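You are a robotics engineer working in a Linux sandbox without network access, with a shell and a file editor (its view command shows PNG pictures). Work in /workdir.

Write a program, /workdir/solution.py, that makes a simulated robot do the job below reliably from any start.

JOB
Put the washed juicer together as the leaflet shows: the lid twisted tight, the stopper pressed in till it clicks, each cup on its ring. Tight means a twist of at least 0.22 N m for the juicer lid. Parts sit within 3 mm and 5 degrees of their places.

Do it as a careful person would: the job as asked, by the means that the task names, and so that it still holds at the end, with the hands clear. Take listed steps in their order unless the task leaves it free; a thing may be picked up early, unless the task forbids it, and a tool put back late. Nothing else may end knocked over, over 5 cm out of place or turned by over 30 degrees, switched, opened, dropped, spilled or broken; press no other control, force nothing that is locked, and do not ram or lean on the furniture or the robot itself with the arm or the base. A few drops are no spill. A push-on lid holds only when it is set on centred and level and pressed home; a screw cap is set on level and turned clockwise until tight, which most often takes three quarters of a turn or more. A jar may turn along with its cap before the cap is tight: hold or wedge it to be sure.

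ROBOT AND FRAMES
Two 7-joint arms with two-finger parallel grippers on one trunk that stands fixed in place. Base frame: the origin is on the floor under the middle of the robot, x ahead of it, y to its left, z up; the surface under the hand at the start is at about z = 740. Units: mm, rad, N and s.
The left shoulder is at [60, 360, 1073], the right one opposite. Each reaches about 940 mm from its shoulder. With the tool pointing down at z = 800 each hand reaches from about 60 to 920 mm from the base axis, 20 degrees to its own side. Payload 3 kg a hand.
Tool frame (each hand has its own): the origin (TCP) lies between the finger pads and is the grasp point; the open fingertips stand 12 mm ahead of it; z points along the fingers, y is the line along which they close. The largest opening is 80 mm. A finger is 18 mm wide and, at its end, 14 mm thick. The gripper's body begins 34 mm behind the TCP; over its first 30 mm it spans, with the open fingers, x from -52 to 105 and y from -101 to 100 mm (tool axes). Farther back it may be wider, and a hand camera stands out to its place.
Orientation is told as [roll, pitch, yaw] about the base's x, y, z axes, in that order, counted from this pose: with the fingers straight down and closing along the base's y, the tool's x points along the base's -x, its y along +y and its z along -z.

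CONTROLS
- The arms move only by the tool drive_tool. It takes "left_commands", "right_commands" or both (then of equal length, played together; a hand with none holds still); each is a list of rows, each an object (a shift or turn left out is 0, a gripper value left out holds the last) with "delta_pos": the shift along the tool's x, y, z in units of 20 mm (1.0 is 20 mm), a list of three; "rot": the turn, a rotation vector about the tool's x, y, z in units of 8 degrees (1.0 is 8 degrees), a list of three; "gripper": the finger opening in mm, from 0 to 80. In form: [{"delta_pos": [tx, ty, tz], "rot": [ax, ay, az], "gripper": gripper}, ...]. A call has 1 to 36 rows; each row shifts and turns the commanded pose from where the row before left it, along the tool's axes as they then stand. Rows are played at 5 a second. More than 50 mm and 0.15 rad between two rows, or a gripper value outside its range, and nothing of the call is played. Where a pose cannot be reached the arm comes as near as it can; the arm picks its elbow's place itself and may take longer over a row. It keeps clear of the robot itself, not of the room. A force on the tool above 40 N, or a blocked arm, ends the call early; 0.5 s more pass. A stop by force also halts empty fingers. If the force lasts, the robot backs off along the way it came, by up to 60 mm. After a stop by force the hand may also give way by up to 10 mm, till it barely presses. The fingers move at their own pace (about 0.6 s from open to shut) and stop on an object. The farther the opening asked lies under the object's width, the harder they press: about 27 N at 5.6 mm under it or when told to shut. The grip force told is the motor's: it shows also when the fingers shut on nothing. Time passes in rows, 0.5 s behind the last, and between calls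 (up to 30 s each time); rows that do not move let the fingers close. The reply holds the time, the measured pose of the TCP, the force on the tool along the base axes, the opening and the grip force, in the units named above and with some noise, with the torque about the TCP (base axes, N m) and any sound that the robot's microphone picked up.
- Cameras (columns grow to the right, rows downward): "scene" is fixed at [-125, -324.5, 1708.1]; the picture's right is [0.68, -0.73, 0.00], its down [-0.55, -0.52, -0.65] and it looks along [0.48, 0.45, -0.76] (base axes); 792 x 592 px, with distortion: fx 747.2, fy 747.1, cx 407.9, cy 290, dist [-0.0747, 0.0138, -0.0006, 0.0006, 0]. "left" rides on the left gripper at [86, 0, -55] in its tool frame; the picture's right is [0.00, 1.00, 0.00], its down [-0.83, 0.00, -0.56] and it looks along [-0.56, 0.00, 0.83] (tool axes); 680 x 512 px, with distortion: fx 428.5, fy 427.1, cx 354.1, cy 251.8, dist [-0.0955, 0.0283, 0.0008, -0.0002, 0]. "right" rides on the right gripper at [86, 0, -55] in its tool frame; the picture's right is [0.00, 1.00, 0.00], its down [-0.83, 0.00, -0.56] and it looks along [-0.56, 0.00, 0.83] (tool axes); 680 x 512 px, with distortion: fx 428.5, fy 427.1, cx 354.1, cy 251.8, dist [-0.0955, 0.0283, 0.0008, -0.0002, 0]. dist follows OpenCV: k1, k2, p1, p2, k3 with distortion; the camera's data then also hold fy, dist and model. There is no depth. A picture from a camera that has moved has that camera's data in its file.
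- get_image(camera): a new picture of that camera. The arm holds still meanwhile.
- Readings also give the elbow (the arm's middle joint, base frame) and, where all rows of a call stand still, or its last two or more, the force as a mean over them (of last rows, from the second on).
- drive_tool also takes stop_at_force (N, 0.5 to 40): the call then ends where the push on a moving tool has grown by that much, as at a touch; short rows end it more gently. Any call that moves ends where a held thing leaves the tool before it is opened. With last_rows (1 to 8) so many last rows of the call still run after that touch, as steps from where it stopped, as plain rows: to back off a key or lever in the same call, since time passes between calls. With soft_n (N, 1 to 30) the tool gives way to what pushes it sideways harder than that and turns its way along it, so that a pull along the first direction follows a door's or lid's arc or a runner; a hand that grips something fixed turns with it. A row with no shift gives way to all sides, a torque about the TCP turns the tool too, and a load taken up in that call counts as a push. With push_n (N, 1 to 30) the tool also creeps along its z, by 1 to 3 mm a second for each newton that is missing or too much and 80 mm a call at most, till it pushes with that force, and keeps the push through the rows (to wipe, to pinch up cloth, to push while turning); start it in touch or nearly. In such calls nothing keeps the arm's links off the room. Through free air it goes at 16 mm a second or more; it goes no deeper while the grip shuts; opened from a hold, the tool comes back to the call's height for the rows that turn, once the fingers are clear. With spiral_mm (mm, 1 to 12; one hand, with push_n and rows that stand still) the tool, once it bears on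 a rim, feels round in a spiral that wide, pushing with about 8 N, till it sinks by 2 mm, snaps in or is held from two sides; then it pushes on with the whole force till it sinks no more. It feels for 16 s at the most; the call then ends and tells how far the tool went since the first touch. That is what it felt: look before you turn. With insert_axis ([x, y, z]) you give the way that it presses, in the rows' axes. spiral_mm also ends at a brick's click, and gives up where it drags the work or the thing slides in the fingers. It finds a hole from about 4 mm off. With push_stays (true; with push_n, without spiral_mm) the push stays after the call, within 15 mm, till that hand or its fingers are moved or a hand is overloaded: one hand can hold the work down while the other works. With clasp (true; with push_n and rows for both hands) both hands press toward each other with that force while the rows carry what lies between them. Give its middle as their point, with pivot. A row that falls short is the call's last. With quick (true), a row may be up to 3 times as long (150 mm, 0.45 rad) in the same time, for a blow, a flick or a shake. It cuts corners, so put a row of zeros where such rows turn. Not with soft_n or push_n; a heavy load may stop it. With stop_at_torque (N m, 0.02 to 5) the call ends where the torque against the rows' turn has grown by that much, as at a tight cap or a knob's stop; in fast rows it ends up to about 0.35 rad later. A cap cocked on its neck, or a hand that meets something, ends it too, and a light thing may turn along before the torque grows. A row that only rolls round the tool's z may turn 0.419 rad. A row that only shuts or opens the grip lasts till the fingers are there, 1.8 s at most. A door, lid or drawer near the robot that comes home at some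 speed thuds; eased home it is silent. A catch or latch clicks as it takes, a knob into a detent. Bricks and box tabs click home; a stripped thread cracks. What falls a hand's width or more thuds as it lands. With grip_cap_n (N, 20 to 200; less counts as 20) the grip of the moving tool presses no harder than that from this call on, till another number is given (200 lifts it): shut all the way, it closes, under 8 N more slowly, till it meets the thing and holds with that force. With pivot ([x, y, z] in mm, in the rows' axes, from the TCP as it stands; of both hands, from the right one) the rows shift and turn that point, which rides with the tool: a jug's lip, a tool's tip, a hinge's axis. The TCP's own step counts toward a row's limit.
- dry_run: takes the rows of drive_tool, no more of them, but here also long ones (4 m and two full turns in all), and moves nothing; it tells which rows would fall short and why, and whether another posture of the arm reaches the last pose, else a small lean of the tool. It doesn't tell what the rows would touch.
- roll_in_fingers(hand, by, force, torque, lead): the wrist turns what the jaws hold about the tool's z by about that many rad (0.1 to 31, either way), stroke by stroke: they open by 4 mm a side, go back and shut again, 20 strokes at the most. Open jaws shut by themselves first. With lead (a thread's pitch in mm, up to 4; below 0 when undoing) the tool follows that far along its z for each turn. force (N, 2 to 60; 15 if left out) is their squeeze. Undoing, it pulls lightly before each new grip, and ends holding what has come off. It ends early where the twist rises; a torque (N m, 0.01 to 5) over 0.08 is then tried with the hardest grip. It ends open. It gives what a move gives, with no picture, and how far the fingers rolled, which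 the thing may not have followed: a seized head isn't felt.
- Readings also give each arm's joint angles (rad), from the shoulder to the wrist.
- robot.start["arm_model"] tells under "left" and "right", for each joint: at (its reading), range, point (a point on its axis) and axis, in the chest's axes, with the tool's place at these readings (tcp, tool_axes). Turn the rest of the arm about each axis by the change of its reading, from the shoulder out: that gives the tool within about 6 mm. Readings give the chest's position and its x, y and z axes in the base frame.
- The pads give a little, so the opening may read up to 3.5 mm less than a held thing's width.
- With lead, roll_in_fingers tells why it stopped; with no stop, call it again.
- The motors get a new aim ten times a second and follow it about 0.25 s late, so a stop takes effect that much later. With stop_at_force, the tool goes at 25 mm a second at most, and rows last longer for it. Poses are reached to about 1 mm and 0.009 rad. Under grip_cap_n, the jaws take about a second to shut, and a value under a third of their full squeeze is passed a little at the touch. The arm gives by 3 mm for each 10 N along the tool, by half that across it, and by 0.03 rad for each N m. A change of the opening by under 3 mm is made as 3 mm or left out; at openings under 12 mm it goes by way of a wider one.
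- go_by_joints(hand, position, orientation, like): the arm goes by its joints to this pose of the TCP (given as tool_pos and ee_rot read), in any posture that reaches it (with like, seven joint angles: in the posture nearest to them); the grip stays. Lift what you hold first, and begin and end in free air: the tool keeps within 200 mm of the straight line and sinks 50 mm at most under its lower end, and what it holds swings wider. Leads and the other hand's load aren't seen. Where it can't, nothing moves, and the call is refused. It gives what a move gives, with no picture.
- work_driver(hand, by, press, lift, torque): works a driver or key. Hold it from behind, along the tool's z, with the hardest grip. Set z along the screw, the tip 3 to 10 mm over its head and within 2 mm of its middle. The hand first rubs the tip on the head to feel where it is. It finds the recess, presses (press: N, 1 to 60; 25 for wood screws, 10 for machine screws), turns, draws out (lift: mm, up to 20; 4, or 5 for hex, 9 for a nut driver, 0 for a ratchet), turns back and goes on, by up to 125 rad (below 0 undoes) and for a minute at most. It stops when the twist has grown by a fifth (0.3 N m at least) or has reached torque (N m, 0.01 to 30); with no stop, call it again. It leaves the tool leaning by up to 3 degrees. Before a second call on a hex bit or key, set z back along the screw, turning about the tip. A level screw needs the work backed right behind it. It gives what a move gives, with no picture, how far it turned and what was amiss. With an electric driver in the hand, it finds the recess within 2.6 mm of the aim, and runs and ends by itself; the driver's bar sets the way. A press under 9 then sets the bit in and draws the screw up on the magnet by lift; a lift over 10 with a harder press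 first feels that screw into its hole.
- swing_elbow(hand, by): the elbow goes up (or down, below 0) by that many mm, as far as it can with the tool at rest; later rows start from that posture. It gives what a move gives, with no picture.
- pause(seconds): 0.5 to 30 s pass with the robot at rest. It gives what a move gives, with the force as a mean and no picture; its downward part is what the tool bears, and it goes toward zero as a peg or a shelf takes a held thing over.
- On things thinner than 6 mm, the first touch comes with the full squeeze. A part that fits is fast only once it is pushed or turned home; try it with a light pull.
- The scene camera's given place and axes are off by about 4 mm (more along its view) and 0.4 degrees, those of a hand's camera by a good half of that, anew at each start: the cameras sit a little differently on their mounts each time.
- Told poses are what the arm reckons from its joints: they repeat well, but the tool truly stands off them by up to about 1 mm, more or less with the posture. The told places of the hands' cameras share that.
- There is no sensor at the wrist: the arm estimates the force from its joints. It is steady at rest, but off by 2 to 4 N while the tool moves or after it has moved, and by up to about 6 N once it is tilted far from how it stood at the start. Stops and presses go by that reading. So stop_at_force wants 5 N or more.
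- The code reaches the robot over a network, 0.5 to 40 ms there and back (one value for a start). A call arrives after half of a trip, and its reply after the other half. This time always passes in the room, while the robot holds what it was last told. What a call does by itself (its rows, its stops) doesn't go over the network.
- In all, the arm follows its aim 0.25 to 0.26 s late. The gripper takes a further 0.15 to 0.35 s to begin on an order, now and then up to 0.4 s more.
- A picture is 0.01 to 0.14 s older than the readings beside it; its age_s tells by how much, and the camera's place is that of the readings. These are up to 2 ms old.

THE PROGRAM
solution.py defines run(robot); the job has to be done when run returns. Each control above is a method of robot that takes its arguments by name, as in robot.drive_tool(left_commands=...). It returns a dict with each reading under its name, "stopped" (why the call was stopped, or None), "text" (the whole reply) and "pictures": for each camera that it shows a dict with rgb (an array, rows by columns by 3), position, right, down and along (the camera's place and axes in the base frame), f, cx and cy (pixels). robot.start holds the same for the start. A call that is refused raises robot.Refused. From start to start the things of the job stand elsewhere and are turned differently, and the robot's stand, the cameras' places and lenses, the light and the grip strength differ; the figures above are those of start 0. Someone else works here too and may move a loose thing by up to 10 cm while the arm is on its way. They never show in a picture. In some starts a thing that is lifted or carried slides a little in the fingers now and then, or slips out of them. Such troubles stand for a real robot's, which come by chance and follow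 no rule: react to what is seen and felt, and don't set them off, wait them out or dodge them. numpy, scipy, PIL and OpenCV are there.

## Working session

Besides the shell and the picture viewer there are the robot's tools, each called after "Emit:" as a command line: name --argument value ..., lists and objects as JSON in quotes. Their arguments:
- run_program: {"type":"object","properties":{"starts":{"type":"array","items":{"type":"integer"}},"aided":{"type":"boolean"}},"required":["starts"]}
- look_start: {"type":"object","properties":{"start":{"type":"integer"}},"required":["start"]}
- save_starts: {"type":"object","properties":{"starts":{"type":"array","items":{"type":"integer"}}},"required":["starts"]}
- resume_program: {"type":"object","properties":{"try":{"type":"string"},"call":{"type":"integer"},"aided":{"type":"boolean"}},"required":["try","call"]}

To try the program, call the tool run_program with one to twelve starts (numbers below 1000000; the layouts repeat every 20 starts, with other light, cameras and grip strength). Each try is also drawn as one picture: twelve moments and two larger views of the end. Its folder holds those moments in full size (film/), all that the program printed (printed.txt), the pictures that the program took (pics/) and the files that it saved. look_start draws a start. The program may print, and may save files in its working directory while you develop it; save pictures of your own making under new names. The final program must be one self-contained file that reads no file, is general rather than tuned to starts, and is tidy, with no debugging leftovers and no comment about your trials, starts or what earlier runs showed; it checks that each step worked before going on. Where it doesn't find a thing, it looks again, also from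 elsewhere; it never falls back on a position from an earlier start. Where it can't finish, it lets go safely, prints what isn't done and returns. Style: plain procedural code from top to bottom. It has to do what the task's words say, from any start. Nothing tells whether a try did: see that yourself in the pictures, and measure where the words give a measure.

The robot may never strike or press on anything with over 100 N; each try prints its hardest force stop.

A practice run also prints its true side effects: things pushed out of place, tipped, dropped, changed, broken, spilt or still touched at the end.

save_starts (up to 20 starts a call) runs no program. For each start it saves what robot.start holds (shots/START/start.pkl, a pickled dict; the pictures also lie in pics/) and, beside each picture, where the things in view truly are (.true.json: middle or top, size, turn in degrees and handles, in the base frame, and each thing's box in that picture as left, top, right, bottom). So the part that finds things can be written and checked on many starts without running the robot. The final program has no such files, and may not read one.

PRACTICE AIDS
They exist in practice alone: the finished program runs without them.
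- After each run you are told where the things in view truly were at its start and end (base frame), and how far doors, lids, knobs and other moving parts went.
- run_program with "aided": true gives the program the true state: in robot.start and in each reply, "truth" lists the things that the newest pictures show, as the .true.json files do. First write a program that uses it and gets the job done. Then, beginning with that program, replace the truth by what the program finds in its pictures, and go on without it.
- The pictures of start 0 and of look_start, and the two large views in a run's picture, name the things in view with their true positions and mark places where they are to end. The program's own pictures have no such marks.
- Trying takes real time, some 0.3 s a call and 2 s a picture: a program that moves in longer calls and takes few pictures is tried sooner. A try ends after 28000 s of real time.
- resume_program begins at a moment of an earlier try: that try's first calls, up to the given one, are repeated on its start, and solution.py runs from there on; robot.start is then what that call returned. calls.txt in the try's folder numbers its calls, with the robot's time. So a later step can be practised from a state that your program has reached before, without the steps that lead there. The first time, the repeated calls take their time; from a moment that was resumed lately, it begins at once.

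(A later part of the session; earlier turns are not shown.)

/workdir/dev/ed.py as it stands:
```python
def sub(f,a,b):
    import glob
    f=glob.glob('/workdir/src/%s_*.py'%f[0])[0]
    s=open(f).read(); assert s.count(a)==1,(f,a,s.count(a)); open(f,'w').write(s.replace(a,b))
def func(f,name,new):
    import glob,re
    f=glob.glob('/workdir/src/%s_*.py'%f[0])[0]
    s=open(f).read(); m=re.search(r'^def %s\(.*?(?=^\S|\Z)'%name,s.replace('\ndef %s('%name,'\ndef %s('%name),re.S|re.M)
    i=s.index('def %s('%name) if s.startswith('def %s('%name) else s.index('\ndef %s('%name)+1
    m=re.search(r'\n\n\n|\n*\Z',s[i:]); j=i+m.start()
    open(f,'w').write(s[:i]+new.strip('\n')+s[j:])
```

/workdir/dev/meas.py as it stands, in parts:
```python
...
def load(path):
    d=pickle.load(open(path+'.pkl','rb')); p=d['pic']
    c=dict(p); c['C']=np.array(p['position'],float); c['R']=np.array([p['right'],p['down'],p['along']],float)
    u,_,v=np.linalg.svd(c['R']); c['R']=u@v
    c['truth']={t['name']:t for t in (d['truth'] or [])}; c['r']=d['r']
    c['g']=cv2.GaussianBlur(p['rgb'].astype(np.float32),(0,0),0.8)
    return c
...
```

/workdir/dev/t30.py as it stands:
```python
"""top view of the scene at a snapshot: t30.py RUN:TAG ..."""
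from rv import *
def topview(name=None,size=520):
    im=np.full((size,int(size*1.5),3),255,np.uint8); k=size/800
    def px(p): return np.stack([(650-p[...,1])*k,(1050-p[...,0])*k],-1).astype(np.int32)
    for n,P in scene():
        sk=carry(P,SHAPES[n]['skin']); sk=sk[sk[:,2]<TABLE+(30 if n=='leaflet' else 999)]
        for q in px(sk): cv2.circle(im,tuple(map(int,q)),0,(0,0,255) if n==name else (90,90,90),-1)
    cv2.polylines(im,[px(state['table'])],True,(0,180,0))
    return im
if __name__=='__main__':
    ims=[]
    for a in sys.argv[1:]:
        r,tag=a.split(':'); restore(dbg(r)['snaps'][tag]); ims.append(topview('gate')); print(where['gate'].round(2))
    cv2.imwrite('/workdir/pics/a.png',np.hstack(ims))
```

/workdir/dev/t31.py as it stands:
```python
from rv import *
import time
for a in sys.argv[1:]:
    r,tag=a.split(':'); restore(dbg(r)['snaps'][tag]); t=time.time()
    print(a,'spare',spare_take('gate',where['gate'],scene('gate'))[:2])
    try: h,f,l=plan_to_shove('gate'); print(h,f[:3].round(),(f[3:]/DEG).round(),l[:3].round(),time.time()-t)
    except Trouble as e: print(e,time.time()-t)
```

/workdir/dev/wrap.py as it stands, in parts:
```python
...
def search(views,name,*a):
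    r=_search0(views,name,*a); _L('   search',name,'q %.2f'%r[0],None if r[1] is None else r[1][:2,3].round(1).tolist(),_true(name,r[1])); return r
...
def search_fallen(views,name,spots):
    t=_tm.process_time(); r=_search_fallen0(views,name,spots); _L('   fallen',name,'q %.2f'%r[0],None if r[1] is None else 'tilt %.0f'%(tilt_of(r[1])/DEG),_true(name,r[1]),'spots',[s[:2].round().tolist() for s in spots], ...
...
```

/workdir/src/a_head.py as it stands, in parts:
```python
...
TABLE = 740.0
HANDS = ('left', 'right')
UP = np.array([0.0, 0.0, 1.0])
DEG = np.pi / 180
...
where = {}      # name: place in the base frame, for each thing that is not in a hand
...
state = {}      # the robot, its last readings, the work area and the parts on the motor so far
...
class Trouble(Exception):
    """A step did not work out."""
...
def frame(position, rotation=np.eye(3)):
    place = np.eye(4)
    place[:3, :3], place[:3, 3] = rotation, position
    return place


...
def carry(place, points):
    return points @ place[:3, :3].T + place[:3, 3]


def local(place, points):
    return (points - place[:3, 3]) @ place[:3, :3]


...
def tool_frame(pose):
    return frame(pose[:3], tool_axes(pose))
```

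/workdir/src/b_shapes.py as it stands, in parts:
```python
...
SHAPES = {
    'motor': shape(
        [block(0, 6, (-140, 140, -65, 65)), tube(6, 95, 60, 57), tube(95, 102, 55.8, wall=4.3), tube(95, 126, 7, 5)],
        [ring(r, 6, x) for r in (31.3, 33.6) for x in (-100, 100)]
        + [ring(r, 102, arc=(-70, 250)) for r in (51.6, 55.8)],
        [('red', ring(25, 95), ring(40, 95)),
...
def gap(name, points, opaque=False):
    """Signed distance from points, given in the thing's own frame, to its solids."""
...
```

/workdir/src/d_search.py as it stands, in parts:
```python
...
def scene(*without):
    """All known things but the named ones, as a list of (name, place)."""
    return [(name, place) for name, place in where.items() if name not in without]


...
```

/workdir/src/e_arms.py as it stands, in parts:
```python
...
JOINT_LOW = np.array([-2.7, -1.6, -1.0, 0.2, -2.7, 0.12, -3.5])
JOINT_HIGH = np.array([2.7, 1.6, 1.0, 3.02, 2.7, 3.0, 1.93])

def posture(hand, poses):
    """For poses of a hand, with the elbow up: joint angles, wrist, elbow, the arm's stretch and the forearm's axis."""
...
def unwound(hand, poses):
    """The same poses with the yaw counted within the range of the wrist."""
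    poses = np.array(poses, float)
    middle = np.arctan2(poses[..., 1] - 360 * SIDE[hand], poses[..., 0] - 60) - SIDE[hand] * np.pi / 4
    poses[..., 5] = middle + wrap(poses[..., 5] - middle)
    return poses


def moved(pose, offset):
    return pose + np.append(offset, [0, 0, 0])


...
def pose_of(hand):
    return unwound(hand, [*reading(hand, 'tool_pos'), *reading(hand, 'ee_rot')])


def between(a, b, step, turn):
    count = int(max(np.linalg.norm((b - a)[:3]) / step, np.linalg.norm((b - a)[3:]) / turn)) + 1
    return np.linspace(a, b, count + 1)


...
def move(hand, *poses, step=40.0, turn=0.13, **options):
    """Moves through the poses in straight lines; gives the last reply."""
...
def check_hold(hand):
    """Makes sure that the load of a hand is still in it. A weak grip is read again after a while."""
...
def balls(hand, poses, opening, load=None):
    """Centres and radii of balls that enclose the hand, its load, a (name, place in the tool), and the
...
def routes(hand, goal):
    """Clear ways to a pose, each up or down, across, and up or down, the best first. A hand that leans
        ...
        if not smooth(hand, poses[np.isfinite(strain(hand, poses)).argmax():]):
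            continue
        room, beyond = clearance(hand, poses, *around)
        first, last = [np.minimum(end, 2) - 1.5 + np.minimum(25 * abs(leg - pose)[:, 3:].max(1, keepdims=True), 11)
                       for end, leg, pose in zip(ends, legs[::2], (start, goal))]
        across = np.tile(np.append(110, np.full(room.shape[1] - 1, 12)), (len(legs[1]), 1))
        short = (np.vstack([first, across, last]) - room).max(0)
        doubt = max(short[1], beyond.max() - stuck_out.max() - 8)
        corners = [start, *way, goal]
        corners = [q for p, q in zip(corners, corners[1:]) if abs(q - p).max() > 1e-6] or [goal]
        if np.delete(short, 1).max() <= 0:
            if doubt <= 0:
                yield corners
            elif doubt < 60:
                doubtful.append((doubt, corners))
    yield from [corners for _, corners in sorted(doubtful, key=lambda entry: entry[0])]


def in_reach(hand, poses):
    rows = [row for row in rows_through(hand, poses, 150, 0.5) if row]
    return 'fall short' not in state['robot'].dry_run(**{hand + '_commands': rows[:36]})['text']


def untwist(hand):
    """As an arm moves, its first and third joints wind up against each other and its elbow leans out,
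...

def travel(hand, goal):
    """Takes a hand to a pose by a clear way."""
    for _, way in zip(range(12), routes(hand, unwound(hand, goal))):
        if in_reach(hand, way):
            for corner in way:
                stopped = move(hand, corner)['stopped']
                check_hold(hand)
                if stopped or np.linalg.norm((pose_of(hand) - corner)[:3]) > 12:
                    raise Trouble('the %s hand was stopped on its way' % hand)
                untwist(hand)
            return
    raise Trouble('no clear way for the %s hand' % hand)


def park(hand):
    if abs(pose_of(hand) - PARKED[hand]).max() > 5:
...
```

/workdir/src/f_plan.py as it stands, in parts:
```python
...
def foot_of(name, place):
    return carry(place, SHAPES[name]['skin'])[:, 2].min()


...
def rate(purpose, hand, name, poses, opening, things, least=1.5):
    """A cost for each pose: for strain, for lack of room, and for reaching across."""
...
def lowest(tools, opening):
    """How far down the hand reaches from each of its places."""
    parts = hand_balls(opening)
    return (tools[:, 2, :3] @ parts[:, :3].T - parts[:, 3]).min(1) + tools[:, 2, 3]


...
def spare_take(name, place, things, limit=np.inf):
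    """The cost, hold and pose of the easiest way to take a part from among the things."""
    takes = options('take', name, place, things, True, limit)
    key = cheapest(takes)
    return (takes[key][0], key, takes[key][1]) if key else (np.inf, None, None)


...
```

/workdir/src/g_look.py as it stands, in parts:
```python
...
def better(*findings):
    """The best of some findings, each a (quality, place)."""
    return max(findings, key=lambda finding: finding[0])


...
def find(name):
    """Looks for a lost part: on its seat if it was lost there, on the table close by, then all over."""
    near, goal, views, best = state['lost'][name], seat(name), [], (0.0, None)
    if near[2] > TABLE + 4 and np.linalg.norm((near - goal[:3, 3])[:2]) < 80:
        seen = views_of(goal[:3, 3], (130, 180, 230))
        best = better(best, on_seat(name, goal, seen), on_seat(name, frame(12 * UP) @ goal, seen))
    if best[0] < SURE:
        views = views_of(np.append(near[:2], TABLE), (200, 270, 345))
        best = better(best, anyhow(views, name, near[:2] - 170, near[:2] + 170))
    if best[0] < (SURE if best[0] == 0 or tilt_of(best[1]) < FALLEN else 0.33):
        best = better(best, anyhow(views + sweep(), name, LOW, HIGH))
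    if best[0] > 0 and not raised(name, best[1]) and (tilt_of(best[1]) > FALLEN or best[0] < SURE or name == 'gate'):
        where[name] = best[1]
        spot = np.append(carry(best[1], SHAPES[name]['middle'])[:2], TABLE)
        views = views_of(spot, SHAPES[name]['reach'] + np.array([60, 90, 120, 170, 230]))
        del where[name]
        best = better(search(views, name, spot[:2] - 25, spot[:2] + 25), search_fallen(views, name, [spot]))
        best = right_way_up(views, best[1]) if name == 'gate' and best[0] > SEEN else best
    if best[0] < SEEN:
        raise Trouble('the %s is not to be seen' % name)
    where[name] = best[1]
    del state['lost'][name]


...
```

```bash
cd /workdir/dev; cat > t32.py <<'EOF'
from rv import *
import re
out=pickle.load(open('/workdir/runs/032_start67/probe.pkl','rb')); R=[]
for way,n,t in out:
    poses=np.vstack([between(a,b,15,0.12) for a,b in zip(way,way[1:])])
    c,r=balls('left',poses,80); d=[]
    for y in (-360,360):
        dd=np.hypot(c[...,0]-60,c[...,1]-y)-r; dd[c[...,2]>1150]=999; d.append(dd.min())
    d.append((c[...,0]-r).min())
    m=re.search(r'\(row \d+: ([^;]*); short by ([\d.]+)',t)
    R.append((np.round(d).tolist(),m.groups() if m else None,way[-1][:3].round().tolist(),(way[-1][4:]/DEG).round().tolist(),posture('left',way[-1])[0].round(1).tolist()))
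for x in sorted(R,key=lambda x:x[0][0])[:45]: print(*x)
print()
for x in sorted(R,key=lambda x:x[0][0])[45:]:
    if x[1]: print(*x)
EOF
python t32.py
```

```text
[-13.0, 384.0, -15.0] ('the arm would meet the other arm', '70.0') [242.0, -251.0, 852.0] [57.0, -159.0] [1.5, 0.8, 0.0, 1.6, -1.0, 1.4, -0.7]
[28.0, 384.0, 39.0] ('the arm would meet the other arm', '45.0') [278.0, -266.0, 862.0] [44.0, -131.0] [1.4, 0.9, 0.0, 1.2, -0.6, 1.5, -0.7]
[44.0, 348.0, 45.0] ('the arm would meet the other arm', '36.0') [329.0, -275.0, 798.0] [60.0, -171.0] [1.4, 0.9, 0.0, 1.5, -1.2, 1.2, -0.8]
[56.0, 335.0, 38.0] ('the arm would meet the other arm', '32.0') [304.0, -230.0, 817.0] [52.0, -162.0] [1.4, 0.8, 0.0, 1.7, -1.0, 1.1, -0.7]
[63.0, 405.0, 41.0] ('the arm would meet the other arm', '20.0') [248.0, -284.0, 857.0] [22.0, -153.0] [1.4, 0.7, 0.0, 1.6, -0.4, 1.0, -1.0]
[64.0, 463.0, 30.0] ('the arm would meet the other arm', '10.0') [275.0, -196.0, 938.0] [44.0, -137.0] [1.4, 0.5, 0.0, 1.7, -0.6, 1.4, -0.7]
[72.0, 370.0, 54.0] ('the arm would meet the other arm', '25.0') [317.0, -295.0, 824.0] [40.0, -155.0] [1.4, 0.9, 0.0, 1.4, -0.8, 1.2, -0.9]
[79.0, 379.0, 39.0] None [239.0, -216.0, 830.0] [25.0, -131.0] [1.4, 0.6, 0.0, 1.8, -0.4, 1.0, -0.7]
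[82.0, 458.0, 78.0] None [301.0, -212.0, 870.0] [42.0, -98.0] [1.3, 0.9, 0.0, 1.2, -0.3, 1.7, -0.4]
[96.0, 422.0, 57.0] ('the arm would meet the other arm', '10.0') [326.0, -166.0, 861.0] [56.0, -122.0] [1.3, 0.8, 0.0, 1.5, -0.6, 1.6, -0.6]
[99.0, 318.0, 47.0] ('the arm would meet the other arm', '12.0') [335.0, -211.0, 811.0] [61.0, -175.0] [1.3, 0.7, 0.0, 1.9, -1.4, 1.1, -0.6]
[109.0, 490.0, 61.0] None [351.0, -252.0, 919.0] [39.0, -146.0] [1.3, 0.7, 0.0, 1.5, -0.7, 1.3, -1.0]
[111.0, 430.0, 63.0] None [369.0, -289.0, 915.0] [43.0, -170.0] [1.3, 0.7, 0.0, 1.5, -0.9, 1.0, -1.1]
[117.0, 377.0, 32.0] None [253.0, -197.0, 870.0] [25.0, -169.0] [1.3, 0.4, 0.0, 2.1, -0.7, 0.7, -1.1]
[117.0, 484.0, 54.0] None [326.0, -218.0, 923.0] [37.0, -137.0] [1.3, 0.6, 0.0, 1.6, -0.6, 1.3, -0.8]
[120.0, 338.0, 71.0] None [337.0, -248.0, 782.0] [34.0, -166.0] [1.3, 0.8, 0.0, 1.7, -0.9, 0.8, -1.0]
[125.0, 532.0, 100.0] None [334.0, -181.0, 937.0] [50.0, -89.0] [1.2, 0.9, 0.0, 1.0, -0.3, 2.0, -0.4]
[130.0, 495.0, 57.0] None [267.0, -245.0, 906.0] [2.0, -64.0] [1.2, 0.5, 0.0, 1.8, 0.0, 0.9, 0.1]
[132.0, 339.0, 56.0] None [282.0, -262.0, 860.0] [21.0, -225.0] [1.2, 0.5, 0.0, 2.0, -0.5, 0.3, -2.2]
[134.0, 519.0, 61.0] None [277.0, -203.0, 934.0] [20.0, -90.0] [1.2, 0.5, 0.0, 1.7, -0.1, 1.3, -0.3]
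[138.0, 414.0, 59.0] None [262.0, -223.0, 856.0] [-4.0, -239.0] [1.2, 0.5, 0.0, 1.9, 0.0, 0.8, -3.0]
[139.0, 340.0, 44.0] None [321.0, -185.0, 879.0] [38.0, -169.0] [1.3, 0.5, 0.0, 2.0, -1.0, 0.8, -1.0]
[139.0, 297.0, 27.0] None [262.0, -207.0, 931.0] [54.0, -218.0] [1.3, 0.3, 0.0, 2.2, -1.9, 0.5, -0.8]
[139.0, 405.0, 54.0] None [285.0, -291.0, 932.0] [-22.0, -85.0] [1.2, 0.5, 0.0, 1.9, 0.2, 0.4, -0.5]
[141.0, 425.0, 31.0] None [232.0, -219.0, 942.0] [-8.0, -84.0] [1.3, 0.3, 0.0, 2.1, 0.0, 0.6, -0.2]
[143.0, 346.0, 90.0] None [269.0, -244.0, 782.0] [-17.0, -207.0] [1.2, 0.8, 0.0, 1.6, 0.2, 1.0, -2.6]
[144.0, 419.0, 91.0] None [310.0, -291.0, 850.0] [7.0, -11.0] [1.2, 0.8, 0.0, 1.5, 0.1, 0.9, 0.9]
[144.0, 424.0, 56.0] None [264.0, -250.0, 899.0] [-1.0, -168.0] [1.2, 0.5, 0.0, 1.8, 0.0, 0.8, -1.7]
[146.0, 494.0, 92.0] None [325.0, -289.0, 878.0] [-5.0, -227.0] [1.2, 0.7, 0.0, 1.5, 0.0, 1.0, -2.8]
[147.0, 355.0, 79.0] None [409.0, -204.0, 822.0] [57.0, -148.0] [1.2, 0.9, 0.0, 1.5, -1.0, 1.3, -0.8]
[147.0, 306.0, 43.0] None [233.0, -187.0, 811.0] [-8.0, -13.0] [1.3, 0.5, 0.0, 2.2, -0.3, 0.4, 1.3]
[151.0, 393.0, 70.0] None [341.0, -120.0, 830.0] [52.0, -119.0] [1.2, 0.7, 0.0, 1.7, -0.6, 1.5, -0.5]
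[153.0, 272.0, 3.0] None [245.0, -142.0, 831.0] [59.0, -181.0] [1.5, 0.5, 0.0, 2.2, -1.4, 1.0, -0.5]
[156.0, 294.0, 54.0] None [340.0, -113.0, 774.0] [57.0, -160.0] [1.3, 0.7, 0.0, 2.0, -1.3, 1.1, -0.5]
[157.0, 323.0, 60.0] None [274.0, -207.0, 805.0] [7.0, -222.0] [1.2, 0.6, 0.0, 2.1, -0.1, 0.4, -2.5]
[159.0, 476.0, 70.0] None [388.0, -152.0, 935.0] [49.0, -128.0] [1.2, 0.6, 0.0, 1.6, -0.7, 1.5, -0.7]
[160.0, 350.0, 32.0] None [240.0, -156.0, 867.0] [14.0, -150.0] [1.3, 0.3, 0.0, 2.2, -0.4, 0.7, -1.0]
[162.0, 348.0, 72.0] None [254.0, -181.0, 777.0] [-13.0, -220.0] [1.2, 0.6, 0.0, 1.9, 0.2, 0.8, -2.8]
[163.0, 399.0, 51.0] None [256.0, -230.0, 878.0] [-2.0, -108.0] [1.2, 0.5, 0.0, 2.0, 0.0, 0.7, -0.7]
[163.0, 457.0, 62.0] None [382.0, -175.0, 940.0] [46.0, -140.0] [1.2, 0.5, 0.0, 1.7, -0.8, 1.3, -0.9]
[167.0, 311.0, 113.0] None [299.0, -288.0, 776.0] [-21.0, -191.0] [1.1, 1.0, 0.0, 1.3, 0.3, 1.1, -2.4]
[167.0, 283.0, 48.0] None [295.0, -174.0, 784.0] [51.0, -191.0] [1.3, 0.6, 0.0, 2.1, -1.7, 0.8, -0.6]
[169.0, 256.0, 43.0] None [239.0, -139.0, 781.0] [31.0, -198.0] [1.2, 0.5, 0.0, 2.3, -1.5, 0.4, -0.8]
[172.0, 332.0, 43.0] None [334.0, -75.0, 871.0] [51.0, -139.0] [1.3, 0.4, 0.0, 2.1, -0.9, 1.2, -0.6]
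[173.0, 316.0, 33.0] None [268.0, -168.0, 882.0] [18.0, -212.0] [1.2, 0.3, 0.0, 2.3, -0.6, 0.3, -2.0]
```

```bash
cd /workdir/dev; export OMP_NUM_THREADS=1 OPENBLAS_NUM_THREADS=1; cat > _e.py <<'EOF'
from ed import *
sub('e',"JOINT_HIGH = np.array([2.7, 1.6,","JOINT_HIGH = np.array([1.2, 1.6,")
sub('e',"""        corners = [start, *way, goal]
        corners = [q for p, q in zip(corners, corners[1:]) if abs(q - p).max() > 1e-6] or [goal]
""","""        corners = [*way, goal]
""")
func('e','travel','''
def travel(hand, goal):
    """Takes a hand to a pose by a clear way, in short stages."""
    way = next((way for _, way in zip(range(12), routes(hand, unwound(hand, goal))) if in_reach(hand, way)), None)
    if way is None:
        raise Trouble('no clear way for the %s hand' % hand)
    for corner in way:
        if abs((corner - pose_of(hand)) * [1, 1, 1, 100, 100, 100]).max() > 2.5:
            for stage in between(pose_of(hand), corner, 230, 2.4)[1:]:
                stopped = move(hand, stage)['stopped']
                check_hold(hand)
                if stopped or np.linalg.norm((pose_of(hand) - stage)[:3]) > 12:
                    raise Trouble('the %s hand was stopped on its way' % hand)
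                untwist(hand)
''')
sub('g',"""        best = better(search(views, name, spot[:2] - 25, spot[:2] + 25), search_fallen(views, name, [spot]))
""","""        best = better(search(views, name, spot[:2] - 25, spot[:2] + 25), search_fallen(views, name, [spot])) if views else best
""")
EOF
python _e.py; python - <<'EOF'
from rv import *
print(posture('left',np.array([317.2, -132.9, 801.9, -0.0, 1.0, -2.1]))[0])
EOF
cd ..; for s in 63 85; do echo == $s; awk '/DROPPED/{f=1} f' runs/031_start$s/log.txt | grep -E 'take|move_on|!!!|fallen|=====|set_aside|fit gate' | cut -c1-150 | head -60; done
```

```text
[ 1.31175129  0.86068262  0.          1.56974429 -0.63956801  1.54872532
 -0.48133969]
== 63
 360  472.1 !!! DROPPED gate
 377  490.2    fallen gate q 0.72 tilt 92 ERR [-0.9, -0.9, -0.1] yaw -16.4 truetilt 91 age 0 spots [[785.0, -171.0], [801.0, -171.0], [769.0, -167.0],
 393  508.9    fallen gate q 0.78 tilt 92 ERR [-0.7, -0.9, 0.1] yaw -10.3 truetilt 91 age 0 spots [[799.0, -163.0]] cpu 1
 393  508.9    fit gate q 0.78 moved [-0.0, 0.1, 0.1] yaw 1.2 tilt 92.4 ERR [-0.7, -0.8, 0.1] yaw -9.1 truetilt 91 age 0
 393  508.9    fit gate q 0.56 moved [0.1, 0.5, -2.0] yaw -19.9 tilt 86.3 ERR [-0.6, -0.4, -1.5] yaw -30.2 truetilt 91 age 0
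 393  508.9 move_on_table gate
 393  508.9 !!! move_on_table no hand can get at the gate
 394  514.2 move_on_table gate
 394  514.2 !!! move_on_table no hand can get at the gate
 395  517.8 move_on_table gate
 395  517.8 !!! move_on_table no hand can get at the gate
 396  521.6 move_on_table gate
 396  521.6 !!! move_on_table no hand can get at the gate
 397  525.6 move_on_table gate
 397  525.6 !!! move_on_table no hand can get at the gate
 398  529.6 move_on_table gate
 398  529.6 !!! move_on_table no hand can get at the gate
 398  529.6 move_on_table gate
 398  529.6 !!! move_on_table no hand can get at the gate
 398  529.6 ===== park left cpu 111
 398  529.6 ===== park right cpu 111
== 85
  87  111.3 !!! DROPPED gate
  88  113.3 !!! move_on_table the gate is not in the right hand
 105  133.8    fallen gate q 0.61 tilt 91 ERR [-0.3, -1.1, -0.2] yaw 65.9 truetilt 90 age 0 spots [[744.0, -96.0], [752.0, -80.0], [764.0, -92.0], [76
 117  149.9    fallen gate q 0.76 tilt 90 ERR [-0.2, -0.7, 0.4] yaw 35.8 truetilt 90 age 0 spots [[755.0, -89.0]] cpu 2
 117  149.9    fit gate q 0.76 moved [0.0, -0.0, -0.0] yaw 1.9 tilt 90.5 ERR [-0.2, -0.7, 0.4] yaw 37.8 truetilt 90 age 0
 117  149.9    fit gate q 0.64 moved [1.7, 1.4, -0.3] yaw 17.9 tilt 89.5 ERR [1.5, 0.7, 0.1] yaw 53.7 truetilt 90 age 0
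 117  149.9 move_on_table gate
 139  181.2    fallen gate q 0.63 tilt 90 ERR [0.2, -0.8, -0.3] yaw -23.8 truetilt 90 age 0 spots [[746.0, -94.0], [758.0, -82.0], [742.0, -78.0], [76
 151  199.4    fallen gate q 0.71 tilt 90 ERR [0.1, -0.5, 0.0] yaw 89.2 truetilt 90 age 0 spots [[755.0, -87.0]] cpu 2
 151  199.4    fit gate q 0.70 moved [0.0, 0.0, -0.0] yaw 2.0 tilt 90.0 ERR [0.1, -0.5, 0.0] yaw -88.8 truetilt 90 age 0
 151  199.4    fit gate q 0.66 moved [-0.0, 0.3, 1.6] yaw 88.0 tilt 95.3 ERR [0.3, -0.2, 0.2] yaw -2.8 truetilt 90 age 0
 151  199.4 ===== make_room stopper cpu 99
 151  199.4 ===== make_room hopper cpu 99
 151  199.4 ===== make_room pusher cpu 99
 151  199.4 ===== make_room pulp cup cpu 99
 151  199.4 ===== make_room juice cup cpu 100
 151  199.4 ===== put_on bowl cpu 100
 151  199.4 take bowl ('left', (40, 3, 0, 48.25), 0, 1, 120)
 184  242.7 ===== put_on seal cpu 102
 184  242.7 take seal ('right', (8, 33.5, 10, 0), 0, 0, 0)
 202  269.6 !!! take the seal is not in the right hand
 221  292.3    fallen seal q 0.63 tilt 179 ERR [0.2, -0.8, 3.0] yaw 0.0 truetilt 0 age 0 spots [[442.0, -0.0], [422.0, 132.0], [438.0, 16.0], [298.0, 
 221  292.3 take seal ('right', (8, 33.5, 10, 0), 0, 0, 0)
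 253  334.1 ===== press_seal cpu 107
 263  344.6 ===== put_on cage cpu 107
 263  344.6 take cage ('left', (51.5, 4, 9, 43.4), 0, 1, 0)
 297  388.3 ===== put_on strainer cpu 109
 297  388.3 take strainer ('left', (59.5, 3, 9, 37.8), 0, 1, 0)
 323  425.2 ===== put_on auger cpu 111
 323  425.2 take auger ('left', (66, 22, 6, 0), 0, 0, 0)
 350  459.4 ===== put_on lid cpu 113
 350  459.4 take lid ('right', (81, 49, 0, 0), 0, 0, 0)
 382  502.1 ===== tighten_lid cpu 116
 407  544.4 ===== put_on gate cpu 117
 407  544.4 move_on_table gate
 432  584.8    fallen gate q 0.67 tilt 91 ERR [1.4, 0.2, 1.0] yaw 37.2 truetilt 90 age 0 spots [[750.0, -92.0], [762.0, -80.0], [746.0, -76.0], [766.0
 445  608.9    fallen gate q 0.60 tilt 90 ERR [0.5, -0.5, 0.1] yaw 88.5 truetilt 90 age 0 spots [[756.0, -80.0]] cpu 2
 445  608.9    fit gate q 0.60 moved [-0.0, 0.0, -0.0] yaw 1.2 tilt 90.0 ERR [0.5, -0.6, 0.1] yaw 89.7 truetilt 90 age 0
 445  608.9    fit gate q 0.60 moved [1.4, 1.6, -0.2] yaw 69.4 tilt 91.2 ERR [1.8, 1.2, -0.4] yaw -22.2 truetilt 90 age 0
 445  608.9 move_on_table gate
 466  643.3    fallen gate q 0.52 tilt 89 ERR [-0.2, -0.6, 0.6] yaw 6.0 truetilt 90 age 0 spots [[750.0, -85.0], [762.0, -73.0], [746.0, -69.0], [766.
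 478  661.8    fallen gate q 0.68 tilt 91 ERR [0.3, -0.4, 0.9] yaw 13.9 truetilt 90 age 0 spots [[756.0, -75.0]] cpu 2
 478  661.8    fit gate q 0.68 moved [-0.0, 0.0, 0.0] yaw 1.1 tilt 90.7 ERR [0.3, -0.4, 0.9] yaw 15.1 truetilt 90 age 0
 478  661.8    fit gate q 0.63 moved [-0.4, 0.0, -1.0] yaw 25.3 tilt 89.7 ERR [-0.2, -0.4, -0.2] yaw 39.2 truetilt 90 age 0
 478  661.8 move_on_table gate
 501  699.4    fallen gate q 0.68 tilt 89 ERR [1.4, -0.3, 1.0] yaw 18.7 truetilt 90 age 0 spots [[749.0, -85.0], [761.0, -73.0], [745.0, -69.0], [765.
 513  716.3    fallen gate q 0.64 tilt 90 ERR [0.7, -0.9, -0.0] yaw 42.5 truetilt 90 age 0 spots [[756.0, -73.0]] cpu 2
 513  716.3    fit gate q 0.64 moved [-0.0, -0.0, -0.0] yaw 0.1 tilt 89.7 ERR [0.7, -0.9, -0.0] yaw 42.6 truetilt 90 age 0
 513  716.3    fit gate q 0.60 moved [1.4, 1.9, -0.5] yaw -29.1 tilt 90.7 ERR [2.2, 1.0, -0.6] yaw 13.5 truetilt 90 age 0
 513  716.3 move_on_table gate
 536  754.6    fallen gate q 0.61 tilt 90 ERR [1.0, -0.1, -0.2] yaw -37.8 truetilt 90 age 0 spots [[751.0, -84.0], [763.0, -72.0], [747.0, -68.0], [76
 548  772.6    fallen gate q 0.63 tilt 91 ERR [1.7, 1.2, 0.0] yaw -13.4 truetilt 90 age 0 spots [[757.0, -72.0]] cpu 2
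 548  772.6    fit gate q 0.63 moved [0.0, -0.0, 0.0] yaw -0.9 tilt 90.7 ERR [1.7, 1.2, -0.0] yaw -14.4 truetilt 90 age 0
 548  772.6    fit gate q 0.62 moved [-1.3, -1.7, 0.5] yaw 37.9 tilt 89.7 ERR [0.3, -0.5, 0.5] yaw 24.4 truetilt 90 age 0
 549  778.5 move_on_table gate
 572  816.0    fallen gate q 0.64 tilt 91 ERR [1.2, 0.3, 0.6] yaw -11.3 truetilt 90 age 0 spots [[751.0, -81.0], [763.0, -69.0], [747.0, -65.0], [767.
 584  832.8    fallen gate q 0.70 tilt 90 ERR [0.1, -0.2, 0.2] yaw 50.3 truetilt 90 age 0 spots [[757.0, -69.0]] cpu 2
 584  832.8    fit gate q 0.70 moved [-0.0, -0.0, 0.0] yaw 2.0 tilt 89.9 ERR [0.1, -0.2, 0.2] yaw 52.3 truetilt 90 age 0
 584  832.8    fit gate q 0.68 moved [1.3, 1.6, -0.3] yaw -15.1 tilt 90.2 ERR [1.4, 1.4, -0.2] yaw 35.2 truetilt 90 age 0
 584  832.8 move_on_table gate
```

```bash
cd /workdir; awk '($1>=117 && $1<=130) || ($1>=407 && $1<=420) || ($1>=445 && $1<=456)' runs/031_start85/log.txt | cut -c1-210; cd dev; python t30.py "031_start85:put_on gate" "031_start63:park left" >/dev/null
```

```text
 117  149.9    search gate q 0.19 [745.3, -81.4] ERR [-9.7, 6.6, 10.9] yaw -90.0 truetilt 90 age 0
 117  149.9    fallen gate q 0.76 tilt 90 ERR [-0.2, -0.7, 0.4] yaw 35.8 truetilt 90 age 0 spots [[755.0, -89.0]] cpu 2
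 117  149.9    fit gate q 0.76 moved [0.0, -0.0, -0.0] yaw 1.9 tilt 90.5 ERR [-0.2, -0.7, 0.4] yaw 37.8 truetilt 90 age 0
 117  149.9    fit gate q 0.64 moved [1.7, 1.4, -0.3] yaw 17.9 tilt 89.5 ERR [1.5, 0.7, 0.1] yaw 53.7 truetilt 90 age 0
 117  149.9 move_on_table gate
 118  156.3      . r 1 [690.2, -154.1, 850.6] [-0.1, -9.8, 44.9] F [0.2, 0.0, 0.0] Tz 0.13 w 8.7 0.1 el 73 ey -355 q13 [-0.12, 0.44]  
 118  156.3 travel right
 120  157.1      . r 1 [691.0, -154.5, 881.2] [-0.1, -9.9, 44.8] F [-1.2, 0.3, 1.1] Tz -0.1 w 8.7 0.1 el 69 ey -357 q13 [-0.15, 0.48]  
 121  159.2      . r 8 [761.6, -180.6, 879.8] [35.3, 0.1, 0.0] F [1.3, 0.3, 0.0] Tz 0.27 w 8.7 0.0 el 88 ey -408 q13 [-0.33, 0.6]  
 122  160.4      . r 0 [761.3, -179.9, 879.6] [35.2, 0.2, 0.1] F [0.1, 0.6, 1.3] Tz 0.11 w 8.7 0.0 el 50 ey -372 q13 [-0.15, 0.37] J 
 123  161.3      . r 2 [762.6, -180.9, 830.7] [35.3, 0.2, 0.1] F [-0.3, 0.1, 1.8] Tz 0.12 w 8.7 0.2 el 54 ey -373 q13 [-0.14, 0.37]  
 124  165.1      . r 16 [762.2, -138.0, 769.6] [35.0, -0.2, 0.1] F [-0.9, 0.6, 0.9] Tz 0.03 w 8.7 0.1 el 56 ey -351 q13 [-0.07, 0.36]  
 125  167.8      . r 16 [755.1, -94.0, 771.6] [35.0, -0.1, 0.2] F [-3.8, 2.0, 7.0] Tz 0.02 w 8.1 0.1 el 57 ey -331 q13 [-0.0, 0.37]  stopped in row 11 (right hand): the force on the tool changed by as much as w
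 126  169.6      . r 6 [755.7, -139.2, 830.7] [35.0, -0.1, -0.3] F [-0.9, -0.4, -0.6] Tz 0.04 w 8.7 0.1 el 56 ey -355 q13 [-0.09, 0.38]  
 126  169.6 find gate
 127  171.2      . r 1 [755.8, -139.2, 830.6] [35.0, -0.1, -0.3] F [-0.9, -0.3, -0.6] Tz 0.04 w 79.8 0.0 el 56 ey -355 q13 [-0.09, 0.38]  
 127  171.2 travel right
 129  172.3      . r 3 [755.5, -139.4, 939.5] [34.9, -0.1, -0.4] F [-1.1, 1.3, 0.5] Tz 0.03 w 79.8 0.0 el 48 ey -357 q13 [-0.1, 0.38]  
 130  174.6      . r 8 [641.6, 1.6, 940.1] [-0.1, -10.2, -44.8] F [-0.9, 1.5, 1.0] Tz -0.03 w 79.8 0.1 el 18 ey -216 q13 [0.72, -0.15]  
 407  544.4    fit bowl q 0.35 moved [0.7, -1.9, 0.8] yaw -1.5 tilt 0.0 ERR [1.0, -3.1, 0.8] yaw -0.4 truetilt 0 age 0
 407  544.4    fit lid q 0.64 moved [-0.7, 2.0, -0.2] yaw 0.0 tilt 0.3 ERR [0.8, -0.7, 0.3] yaw 0.0 truetilt 0 age 0
 407  544.4 ===== put_on gate cpu 117
 407  544.4 move_on_table gate
 407  544.4 travel left
 409  553.2      . l 17 [479.7, 359.9, 1030.5] [-0.3, -0.2, 0.3] F [0.3, -0.2, -0.2] Tz 0.01 w 69.9 0.1 el 94 ey 267 q13 [-0.74, 0.71]  
 410  554.7      . l 0 [479.9, 360.6, 1030.7] [0.0, -0.2, 0.2] F [0.6, 0.6, 0.5] Tz 0.05 w 69.9 0.0 el 34 ey 326 q13 [-0.31, 0.3] J 
 411  556.5      . l 6 [480.2, 360.9, 1259.8] [-0.3, 0.0, 0.2] F [-0.5, 0.3, -3.0] Tz 0.02 w 69.9 0.1 el 35 ey 325 q13 [-0.3, 0.22]  
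 412  557.8      . r 1 [480.3, -359.2, 1260.7] [-0.2, -0.1, -0.1] F [0.0, 1.1, 0.4] Tz 0.08 w 9.0 0.1 el 14 ey -346 q13 [-0.11, 0.09]  
 412  557.8 travel right
 414  559.6      . r 6 [480.2, -359.5, 1027.4] [-0.2, 0.0, -0.2] F [0.3, 0.6, 1.0] Tz 0.2 w 9.0 0.0 el 11 ey -349 q13 [-0.1, 0.1]  
 415  562.1      . r 9 [772.9, -184.8, 1027.6] [35.1, 25.0, -19.7] F [-0.1, 0.5, -0.4] Tz 0.24 w 9.0 0.1 el 17 ey -359 q13 [-0.05, 0.18]  
 416  563.9      . r 6 [774.3, -184.7, 828.2] [35.2, 25.0, -20.1] F [0.0, 1.4, 0.5] Tz 0.08 w 9.0 0.0 el 24 ey -357 q13 [-0.04, 0.19]  
 417  567.7      . r 16 [764.0, -137.0, 771.0] [34.7, 25.0, -20.4] F [-1.3, -1.4, 1.8] Tz 0.09 w 9.0 0.1 el 27 ey -335 q13 [0.02, 0.21]  
 418  571.4      . r 16 [750.0, -62.9, 772.7] [35.1, 25.0, -19.8] F [-1.8, 0.8, 3.7] Tz 0.2 w 9.0 0.3 el 31 ey -305 q13 [0.11, 0.24]  
 419  573.2      . r 6 [760.1, -111.8, 827.7] [35.1, 25.0, -19.8] F [-2.4, 0.1, 1.8] Tz 0.09 w 9.0 0.1 el 29 ey -329 q13 [0.04, 0.23]  
 419  573.2 find gate
 420  574.8      . r 1 [759.8, -112.3, 827.9] [35.1, 25.0, -19.8] F [-2.1, 0.2, 1.9] Tz 0.13 w 80.0 0.0 el 29 ey -329 q13 [0.04, 0.23]  
 420  574.8 travel right
 445  608.9    search gate q 0.22 [748.1, -88.6] ERR [-6.9, -8.6, 10.8] yaw -0.9 truetilt 90 age 0
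 445  608.9    fallen gate q 0.60 tilt 90 ERR [0.5, -0.5, 0.1] yaw 88.5 truetilt 90 age 0 spots [[756.0, -80.0]] cpu 2
 445  608.9    fit gate q 0.60 moved [-0.0, 0.0, -0.0] yaw 1.2 tilt 90.0 ERR [0.5, -0.6, 0.1] yaw 89.7 truetilt 90 age 0
 445  608.9    fit gate q 0.60 moved [1.4, 1.6, -0.2] yaw 69.4 tilt 91.2 ERR [1.8, 1.2, -0.4] yaw -22.2 truetilt 90 age 0
 445  608.9 move_on_table gate
 446  616.4      . r 1 [756.5, -170.6, 850.8] [0.0, -9.8, 89.7] F [-1.4, 1.2, 0.1] Tz 0.22 w 7.5 0.0 el 65 ey -357 q13 [-0.11, 0.44]  
 446  616.4 travel right
 448  617.5      . r 2 [756.3, -170.4, 907.6] [0.0, -9.8, 89.6] F [-0.3, 2.0, 0.6] Tz 0.18 w 7.5 0.1 el 62 ey -358 q13 [-0.13, 0.46]  
 449  621.4      . r 17 [775.5, -178.3, 908.2] [35.1, 24.8, -19.7] F [-1.5, 1.2, 2.2] Tz 0.25 w 7.5 0.0 el 39 ey -373 q13 [-0.13, 0.33]  
 450  622.6      . r 3 [776.0, -177.4, 827.9] [35.1, 25.0, -20.0] F [-0.6, 0.8, 1.4] Tz 0.31 w 7.5 0.0 el 40 ey -370 q13 [-0.12, 0.32]  
 451  626.3      . r 16 [766.0, -127.8, 771.2] [35.0, 25.0, -20.1] F [-0.7, 0.7, 1.8] Tz 0.23 w 7.5 0.1 el 43 ey -347 q13 [-0.04, 0.33]  
 452  629.9      . r 15 [752.1, -55.4, 772.2] [34.9, 25.0, -20.1] F [-0.9, 1.2, 4.3] Tz 0.28 w 7.5 0.1 el 46 ey -316 q13 [0.05, 0.35]  
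 453  631.6      . r 6 [761.6, -104.5, 827.4] [35.0, 25.0, -20.1] F [-1.8, 0.7, 1.3] Tz 0.05 w 7.5 0.0 el 45 ey -341 q13 [-0.03, 0.35]  
 453  631.6 find gate
 454  633.4      . r 1 [761.7, -104.7, 827.6] [35.0, 25.0, -20.1] F [-1.7, 0.6, 1.4] Tz 0.06 w 79.8 0.0 el 44 ey -341 q13 [-0.03, 0.35]  
 454  633.4 travel right
 456  635.0      . r 5 [761.9, -103.9, 1010.0] [34.9, 24.9, -20.2] F [0.6, 2.6, 1.6] Tz 0.45 w 79.8 0.0 el 37 ey -346 q13 [-0.05, 0.36]  
```

View /workdir/pics/a.png

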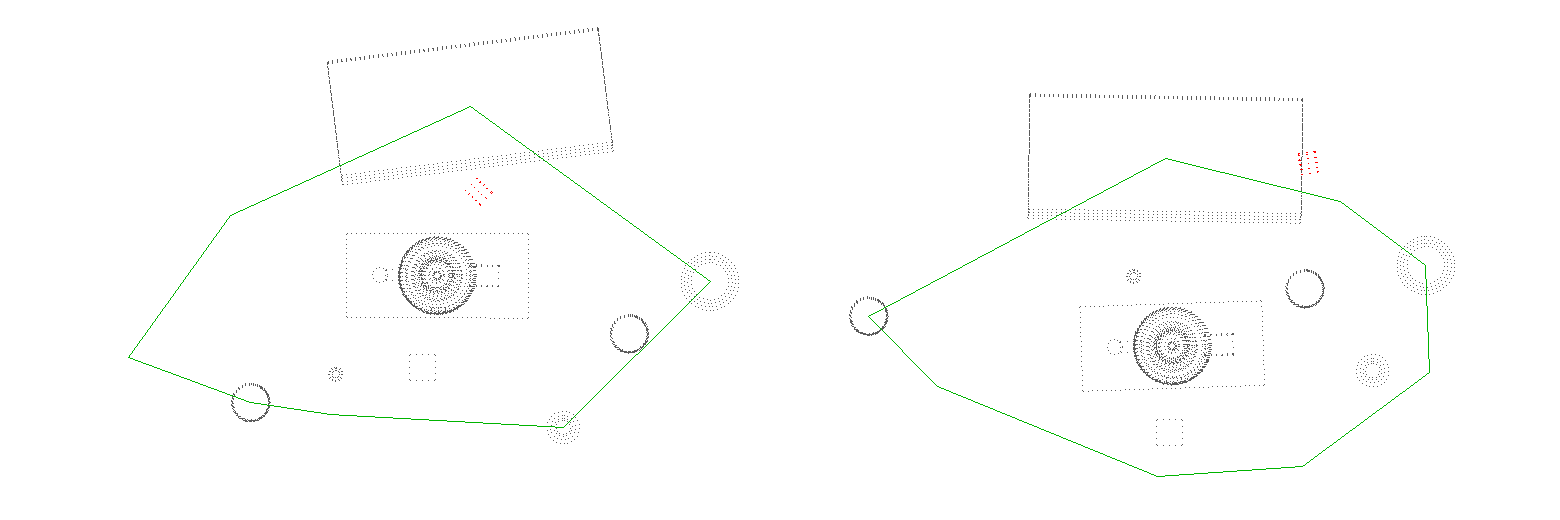

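```bash
cd /workdir/dev; export OMP_NUM_THREADS=1 OPENBLAS_NUM_THREADS=1; cat > _e.py <<'EOF'
from ed import *
func('f','plan_to_shove','''
def plan_to_shove(name):
    """The hand, and the poses at the two ends of a push that brings a part out into the open."""
    skin, foot, plans = carry(where[name], SHAPES[name]['skin']), max(foot_of(name, where[name]), TABLE), []
    middle, others = carry(where[name], SHAPES[name]['middle']), scene(name)
    leans = [(0, -25), (0, 0), (0, 25), (0, 55)] + [(roll, pitch) for roll in (-27, -15, 15, 27) for pitch in (0, 25)]
    turns = np.array([[0, 0, 0, *lean, yaw] for lean in leans for yaw in range(0, 360, 20)]) * DEG
    tools = np.array([tool_frame(turn) for turn in turns])
    for way in map(heading, np.arange(0, 360, 20) * DEG):
        room = [min(gap(other, local(place, skin + far * way + 2 * UP)).min() for other, place in others) for far in (0, 15, 40, 65)]
        if min(room) < min(room[0], 0) or cv2.pointPolygonTest(state['table'], (middle + 65 * way)[:2].tolist(), True) < -20:
            continue
        turns[:, :2] = (middle - (((middle - skin) @ way).max() + 22) * way - 12 * tools[:, :3, 2])[:, :2]
        turns[:, 2] = foot + 2 - lowest(tools, 8)
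        then = min(spare_take(name, frame(65 * way) @ where[name], others)[0], 3 * NOT_STANDING) - 4 * min(room[-1], 60)
        for hand in HANDS:
            first, last = unwound(hand, turns), unwound(hand, moved(turns, 75 * way))
            costs = rate('take', hand, name, first, 8, scene()) + rate('take', hand, name, last, 8, others) + then
            costs[abs(first - last)[:, 5] > 1] = np.inf
            plans.append((costs.min(), hand, first[costs.argmin()], last[costs.argmin()]))
    cost, *plan = min(plans, key=lambda plan: plan[0], default=[np.inf])
    if cost == np.inf:
        raise Trouble('no hand can get at the ' + name)
    return plan
''')
EOF
python _e.py;  python t31.py "031_start85:put_on gate" "031_start85:make_room stopper" "031_start63:park left" "028_start85:put_on gate"; (python fake.py 20 21 22 23 24 25 26 27 28 29 > /tmp/f1.txt 2>&1 &) ; python fake.py 30 31 32 33 34 35 36 37 38 39 > /tmp/f2.txt 2>&1; sleep 10; cat /tmp/f1.txt /tmp/f2.txt
```

```text
031_start85:put_on gate spare (inf, None)
right [ 765. -135.  760.] [ 27.  25. -20.] [752. -61. 760.] 3.7225496768951416
031_start85:make_room stopper spare (inf, None)
right [ 764. -131.  757.] [15.  0. 20.] [751. -57. 757.] 3.4480624198913574
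031_start63:park left spare (inf, None)
right [ 838. -172.  759.] [   0.   55. -100.] [ 763. -172.  759.] 2.065328598022461
028_start85:put_on gate spare (inf, None)
right [ 780. -141.  758.] [27.  0. -0.] [767. -67. 758.] 6.790734767913818
20 bow:l6 sea:l53 cag:l83 str:l26 aug:l74 lid:l22 RELAY( gat:l12 ->[542, -75]) gat:r19 sto:l121 hop:r6 pus:l24 pul:r35 jui:l39 [The juicer is put together.] l0/280 r0/270 rows 1375 10s
21 bow:l5 sea:l84 cag:l72 str:l32 aug:l73 lid:r6 RELAY( gat:l5 ->[382, -88]) gat:r45 sto:l189 hop:r26 pus:l24 pul:r35 jui:l38 [The juicer is put together.] l0/270 r0/280 rows 1431 9s
22 bow:l9 sea:l294 cag:l10 str:l12 aug:l24 lid:r6 RELAY( gat:r16 ->[631, -166]) gat:r11 sto:l74 hop:r12 pus:r13 pul:r41 jui:l43 [The juicer is put together.] l0/269 r4/280 rows 1461 9s
23 bow:l7 sea:r67 cag:l49 str:l30 aug:r45 lid:r46 gat:r20 RELAY( sto:l53 ->[597, 270]) sto:l22 hop:r9 pus:r18 pul:r38 jui:l38 [The juicer is put together.] l0/280 r0/270 rows 1376 9s
24 bow:l6 sea:l73 cag:l17 str:l24 aug:r44 lid:r6 RELAY( gat:l16 ->[383, -100]) gat:r30 sto:r23 hop:r7 pus:r32 pul:r35 jui:l48 [The juicer is put together.] l0/280 r0/270 rows 1448 9s
25 RELAY( gat:r374 ->[492, -202]) bow:l5 sea:r86 cag:l9 str:l18 aug:l24 lid:r6 gat:r33 sto:l32 hop:r7 pus:r38 pul:r36 jui:l35 [The juicer is put together.] l0/270 r0/270 rows 1477 9s
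26 RELAY( gat:r10 ->[470, 218]) bow:l9 sea:r210 cag:r32 str:l52 aug:r50 lid:r6 gat:r116 sto:l44 hop:r39 pus:r45 pul:r35 jui:l38 [The juicer is put together.] l0/270 r0/270 rows 1497 10s
27 bow:l9 sea:l65 cag:l60 str:l34 RELAY( aug:r94 ->[401, -136]) aug:r47 lid:r6 RELAY( gat:r39 ->[341, -56]) gat:r38 RELAY( sto:l297 ->[581, 264]) sto:l23 hop:r19 pus:r25 pul:r35 jui:l38 [The juicer is put together.] l0/280 r0/270 rows 1488 13s
28 bow:l10 sea:l79 cag:l12 str:l37 aug:l27 lid:r6 gat:r98 sto:l25 hop:r8 pus:l49 pul:r35 jui:l36 [The juicer is put together.] l0/270 r25/270 rows 1356 9s
29 bow:l31 sea:l47 cag:l9 str:l20 aug:l47 lid:r6 gat:r101 sto:l19 hop:r48 pus:l150 pul:r40 jui:l41 [The juicer is put together.] l0/280 r68/270 rows 1439 10s
30 RELAY( gat:r321 ->[451, 234]) bow:l9 sea:r78 cag:l77 str:l79 aug:r53 lid:r12 gat:r146 sto:l34 hop:r60 pus:r20 pul:r38 jui:l38 [The juicer is put together.] l0/270 r0/270 rows 1501 10s
31 bow:l9 sea:r76 cag:l50 str:l55 aug:r71 lid:r6 RELAY( gat:l161 ->[410, 167]) gat:r83 sto:l42 hop:r9 pus:r15 pul:r35 jui:l38 [The juicer is put together.] l0/270 r0/270 rows 1446 10s
32 RELAY( bow:l1659 ->[792, 399]) bow:l8 sea:l53 cag:l10 str:l22 RELAY( aug:r22 ->[512, -21]) aug:l23 RELAY( lid:r9 ->[532, 139]) lid:l6 gat:r36 RELAY( sto:r15 ->[612, -21]) sto:l13 RELAY( hop:r6 ->[512, -41]) hop:l6 pus:l55 pul:r50 jui:l47 [The juicer is put together.] l0/270 r- rows 1812 18s
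33 RELAY( sto:r32 ->[625, -203]) bow:l9 sea:r230 cag:l23 str:l64 aug:r47 lid:r9 gat:r119 sto:r21 hop:r25 pus:r7 pul:r37 jui:l35 [The juicer is put together.] l0/270 r0/270 rows 1536 10s
34 bow:l6 sea:l70 cag:l37 str:l25 aug:r38 lid:r6 RELAY( gat:l24 ->[439, -112]) gat:r28 sto:l25 hop:r7 pus:r37 pul:r37 jui:l80 [The juicer is put together.] l0/280 r0/270 rows 1439 9s
35 bow:l16 sea:r38 cag:l79 str:l33 aug:r73 lid:r12 RELAY( gat:r21 ->[481, -179]) gat:r36 sto:l40 hop:r15 pus:l14 pul:r35 jui:l43 [The juicer is put together.] l0/270 r0/270 rows 1522 9s
36 bow:l7 sea:r95 cag:l21 str:l7 aug:r40 lid:r6 gat:r35 sto:l60 hop:r22 pus:r19 pul:r36 jui:l35 [The juicer is put together.] l0/270 r0/270 rows 1371 9s
37 bow:l13 sea:l88 cag:l9 str:l18 aug:r47 lid:r6 RELAY( gat:r16 ->[472, -121]) gat:l39 sto:r123 hop:r50 pus:r7 pul:r36 RELAY( jui:l23 ->[472, -121]) jui:r39 [The juicer is put together.] l0/280 r0/270 rows 1530 12s
38 bow:l10 sea:l46 cag:l40 str:l31 aug:r27 lid:r6 gat:r32 sto:l51 hop:r9 pus:r34 pul:r35 jui:l41 [The juicer is put together.] l0/269 r0/270 rows 1298 8s
39 bow:l14 sea:l91 cag:l29 str:l76 aug:r70 lid:r6 RELAY( gat:r53 ->[492, -188]) gat:r27 sto:l19 hop:r11 pus:l10 pul:r38 jui:l39 [The juicer is put together.] l0/270 r0/270 rows 1407 9s
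```

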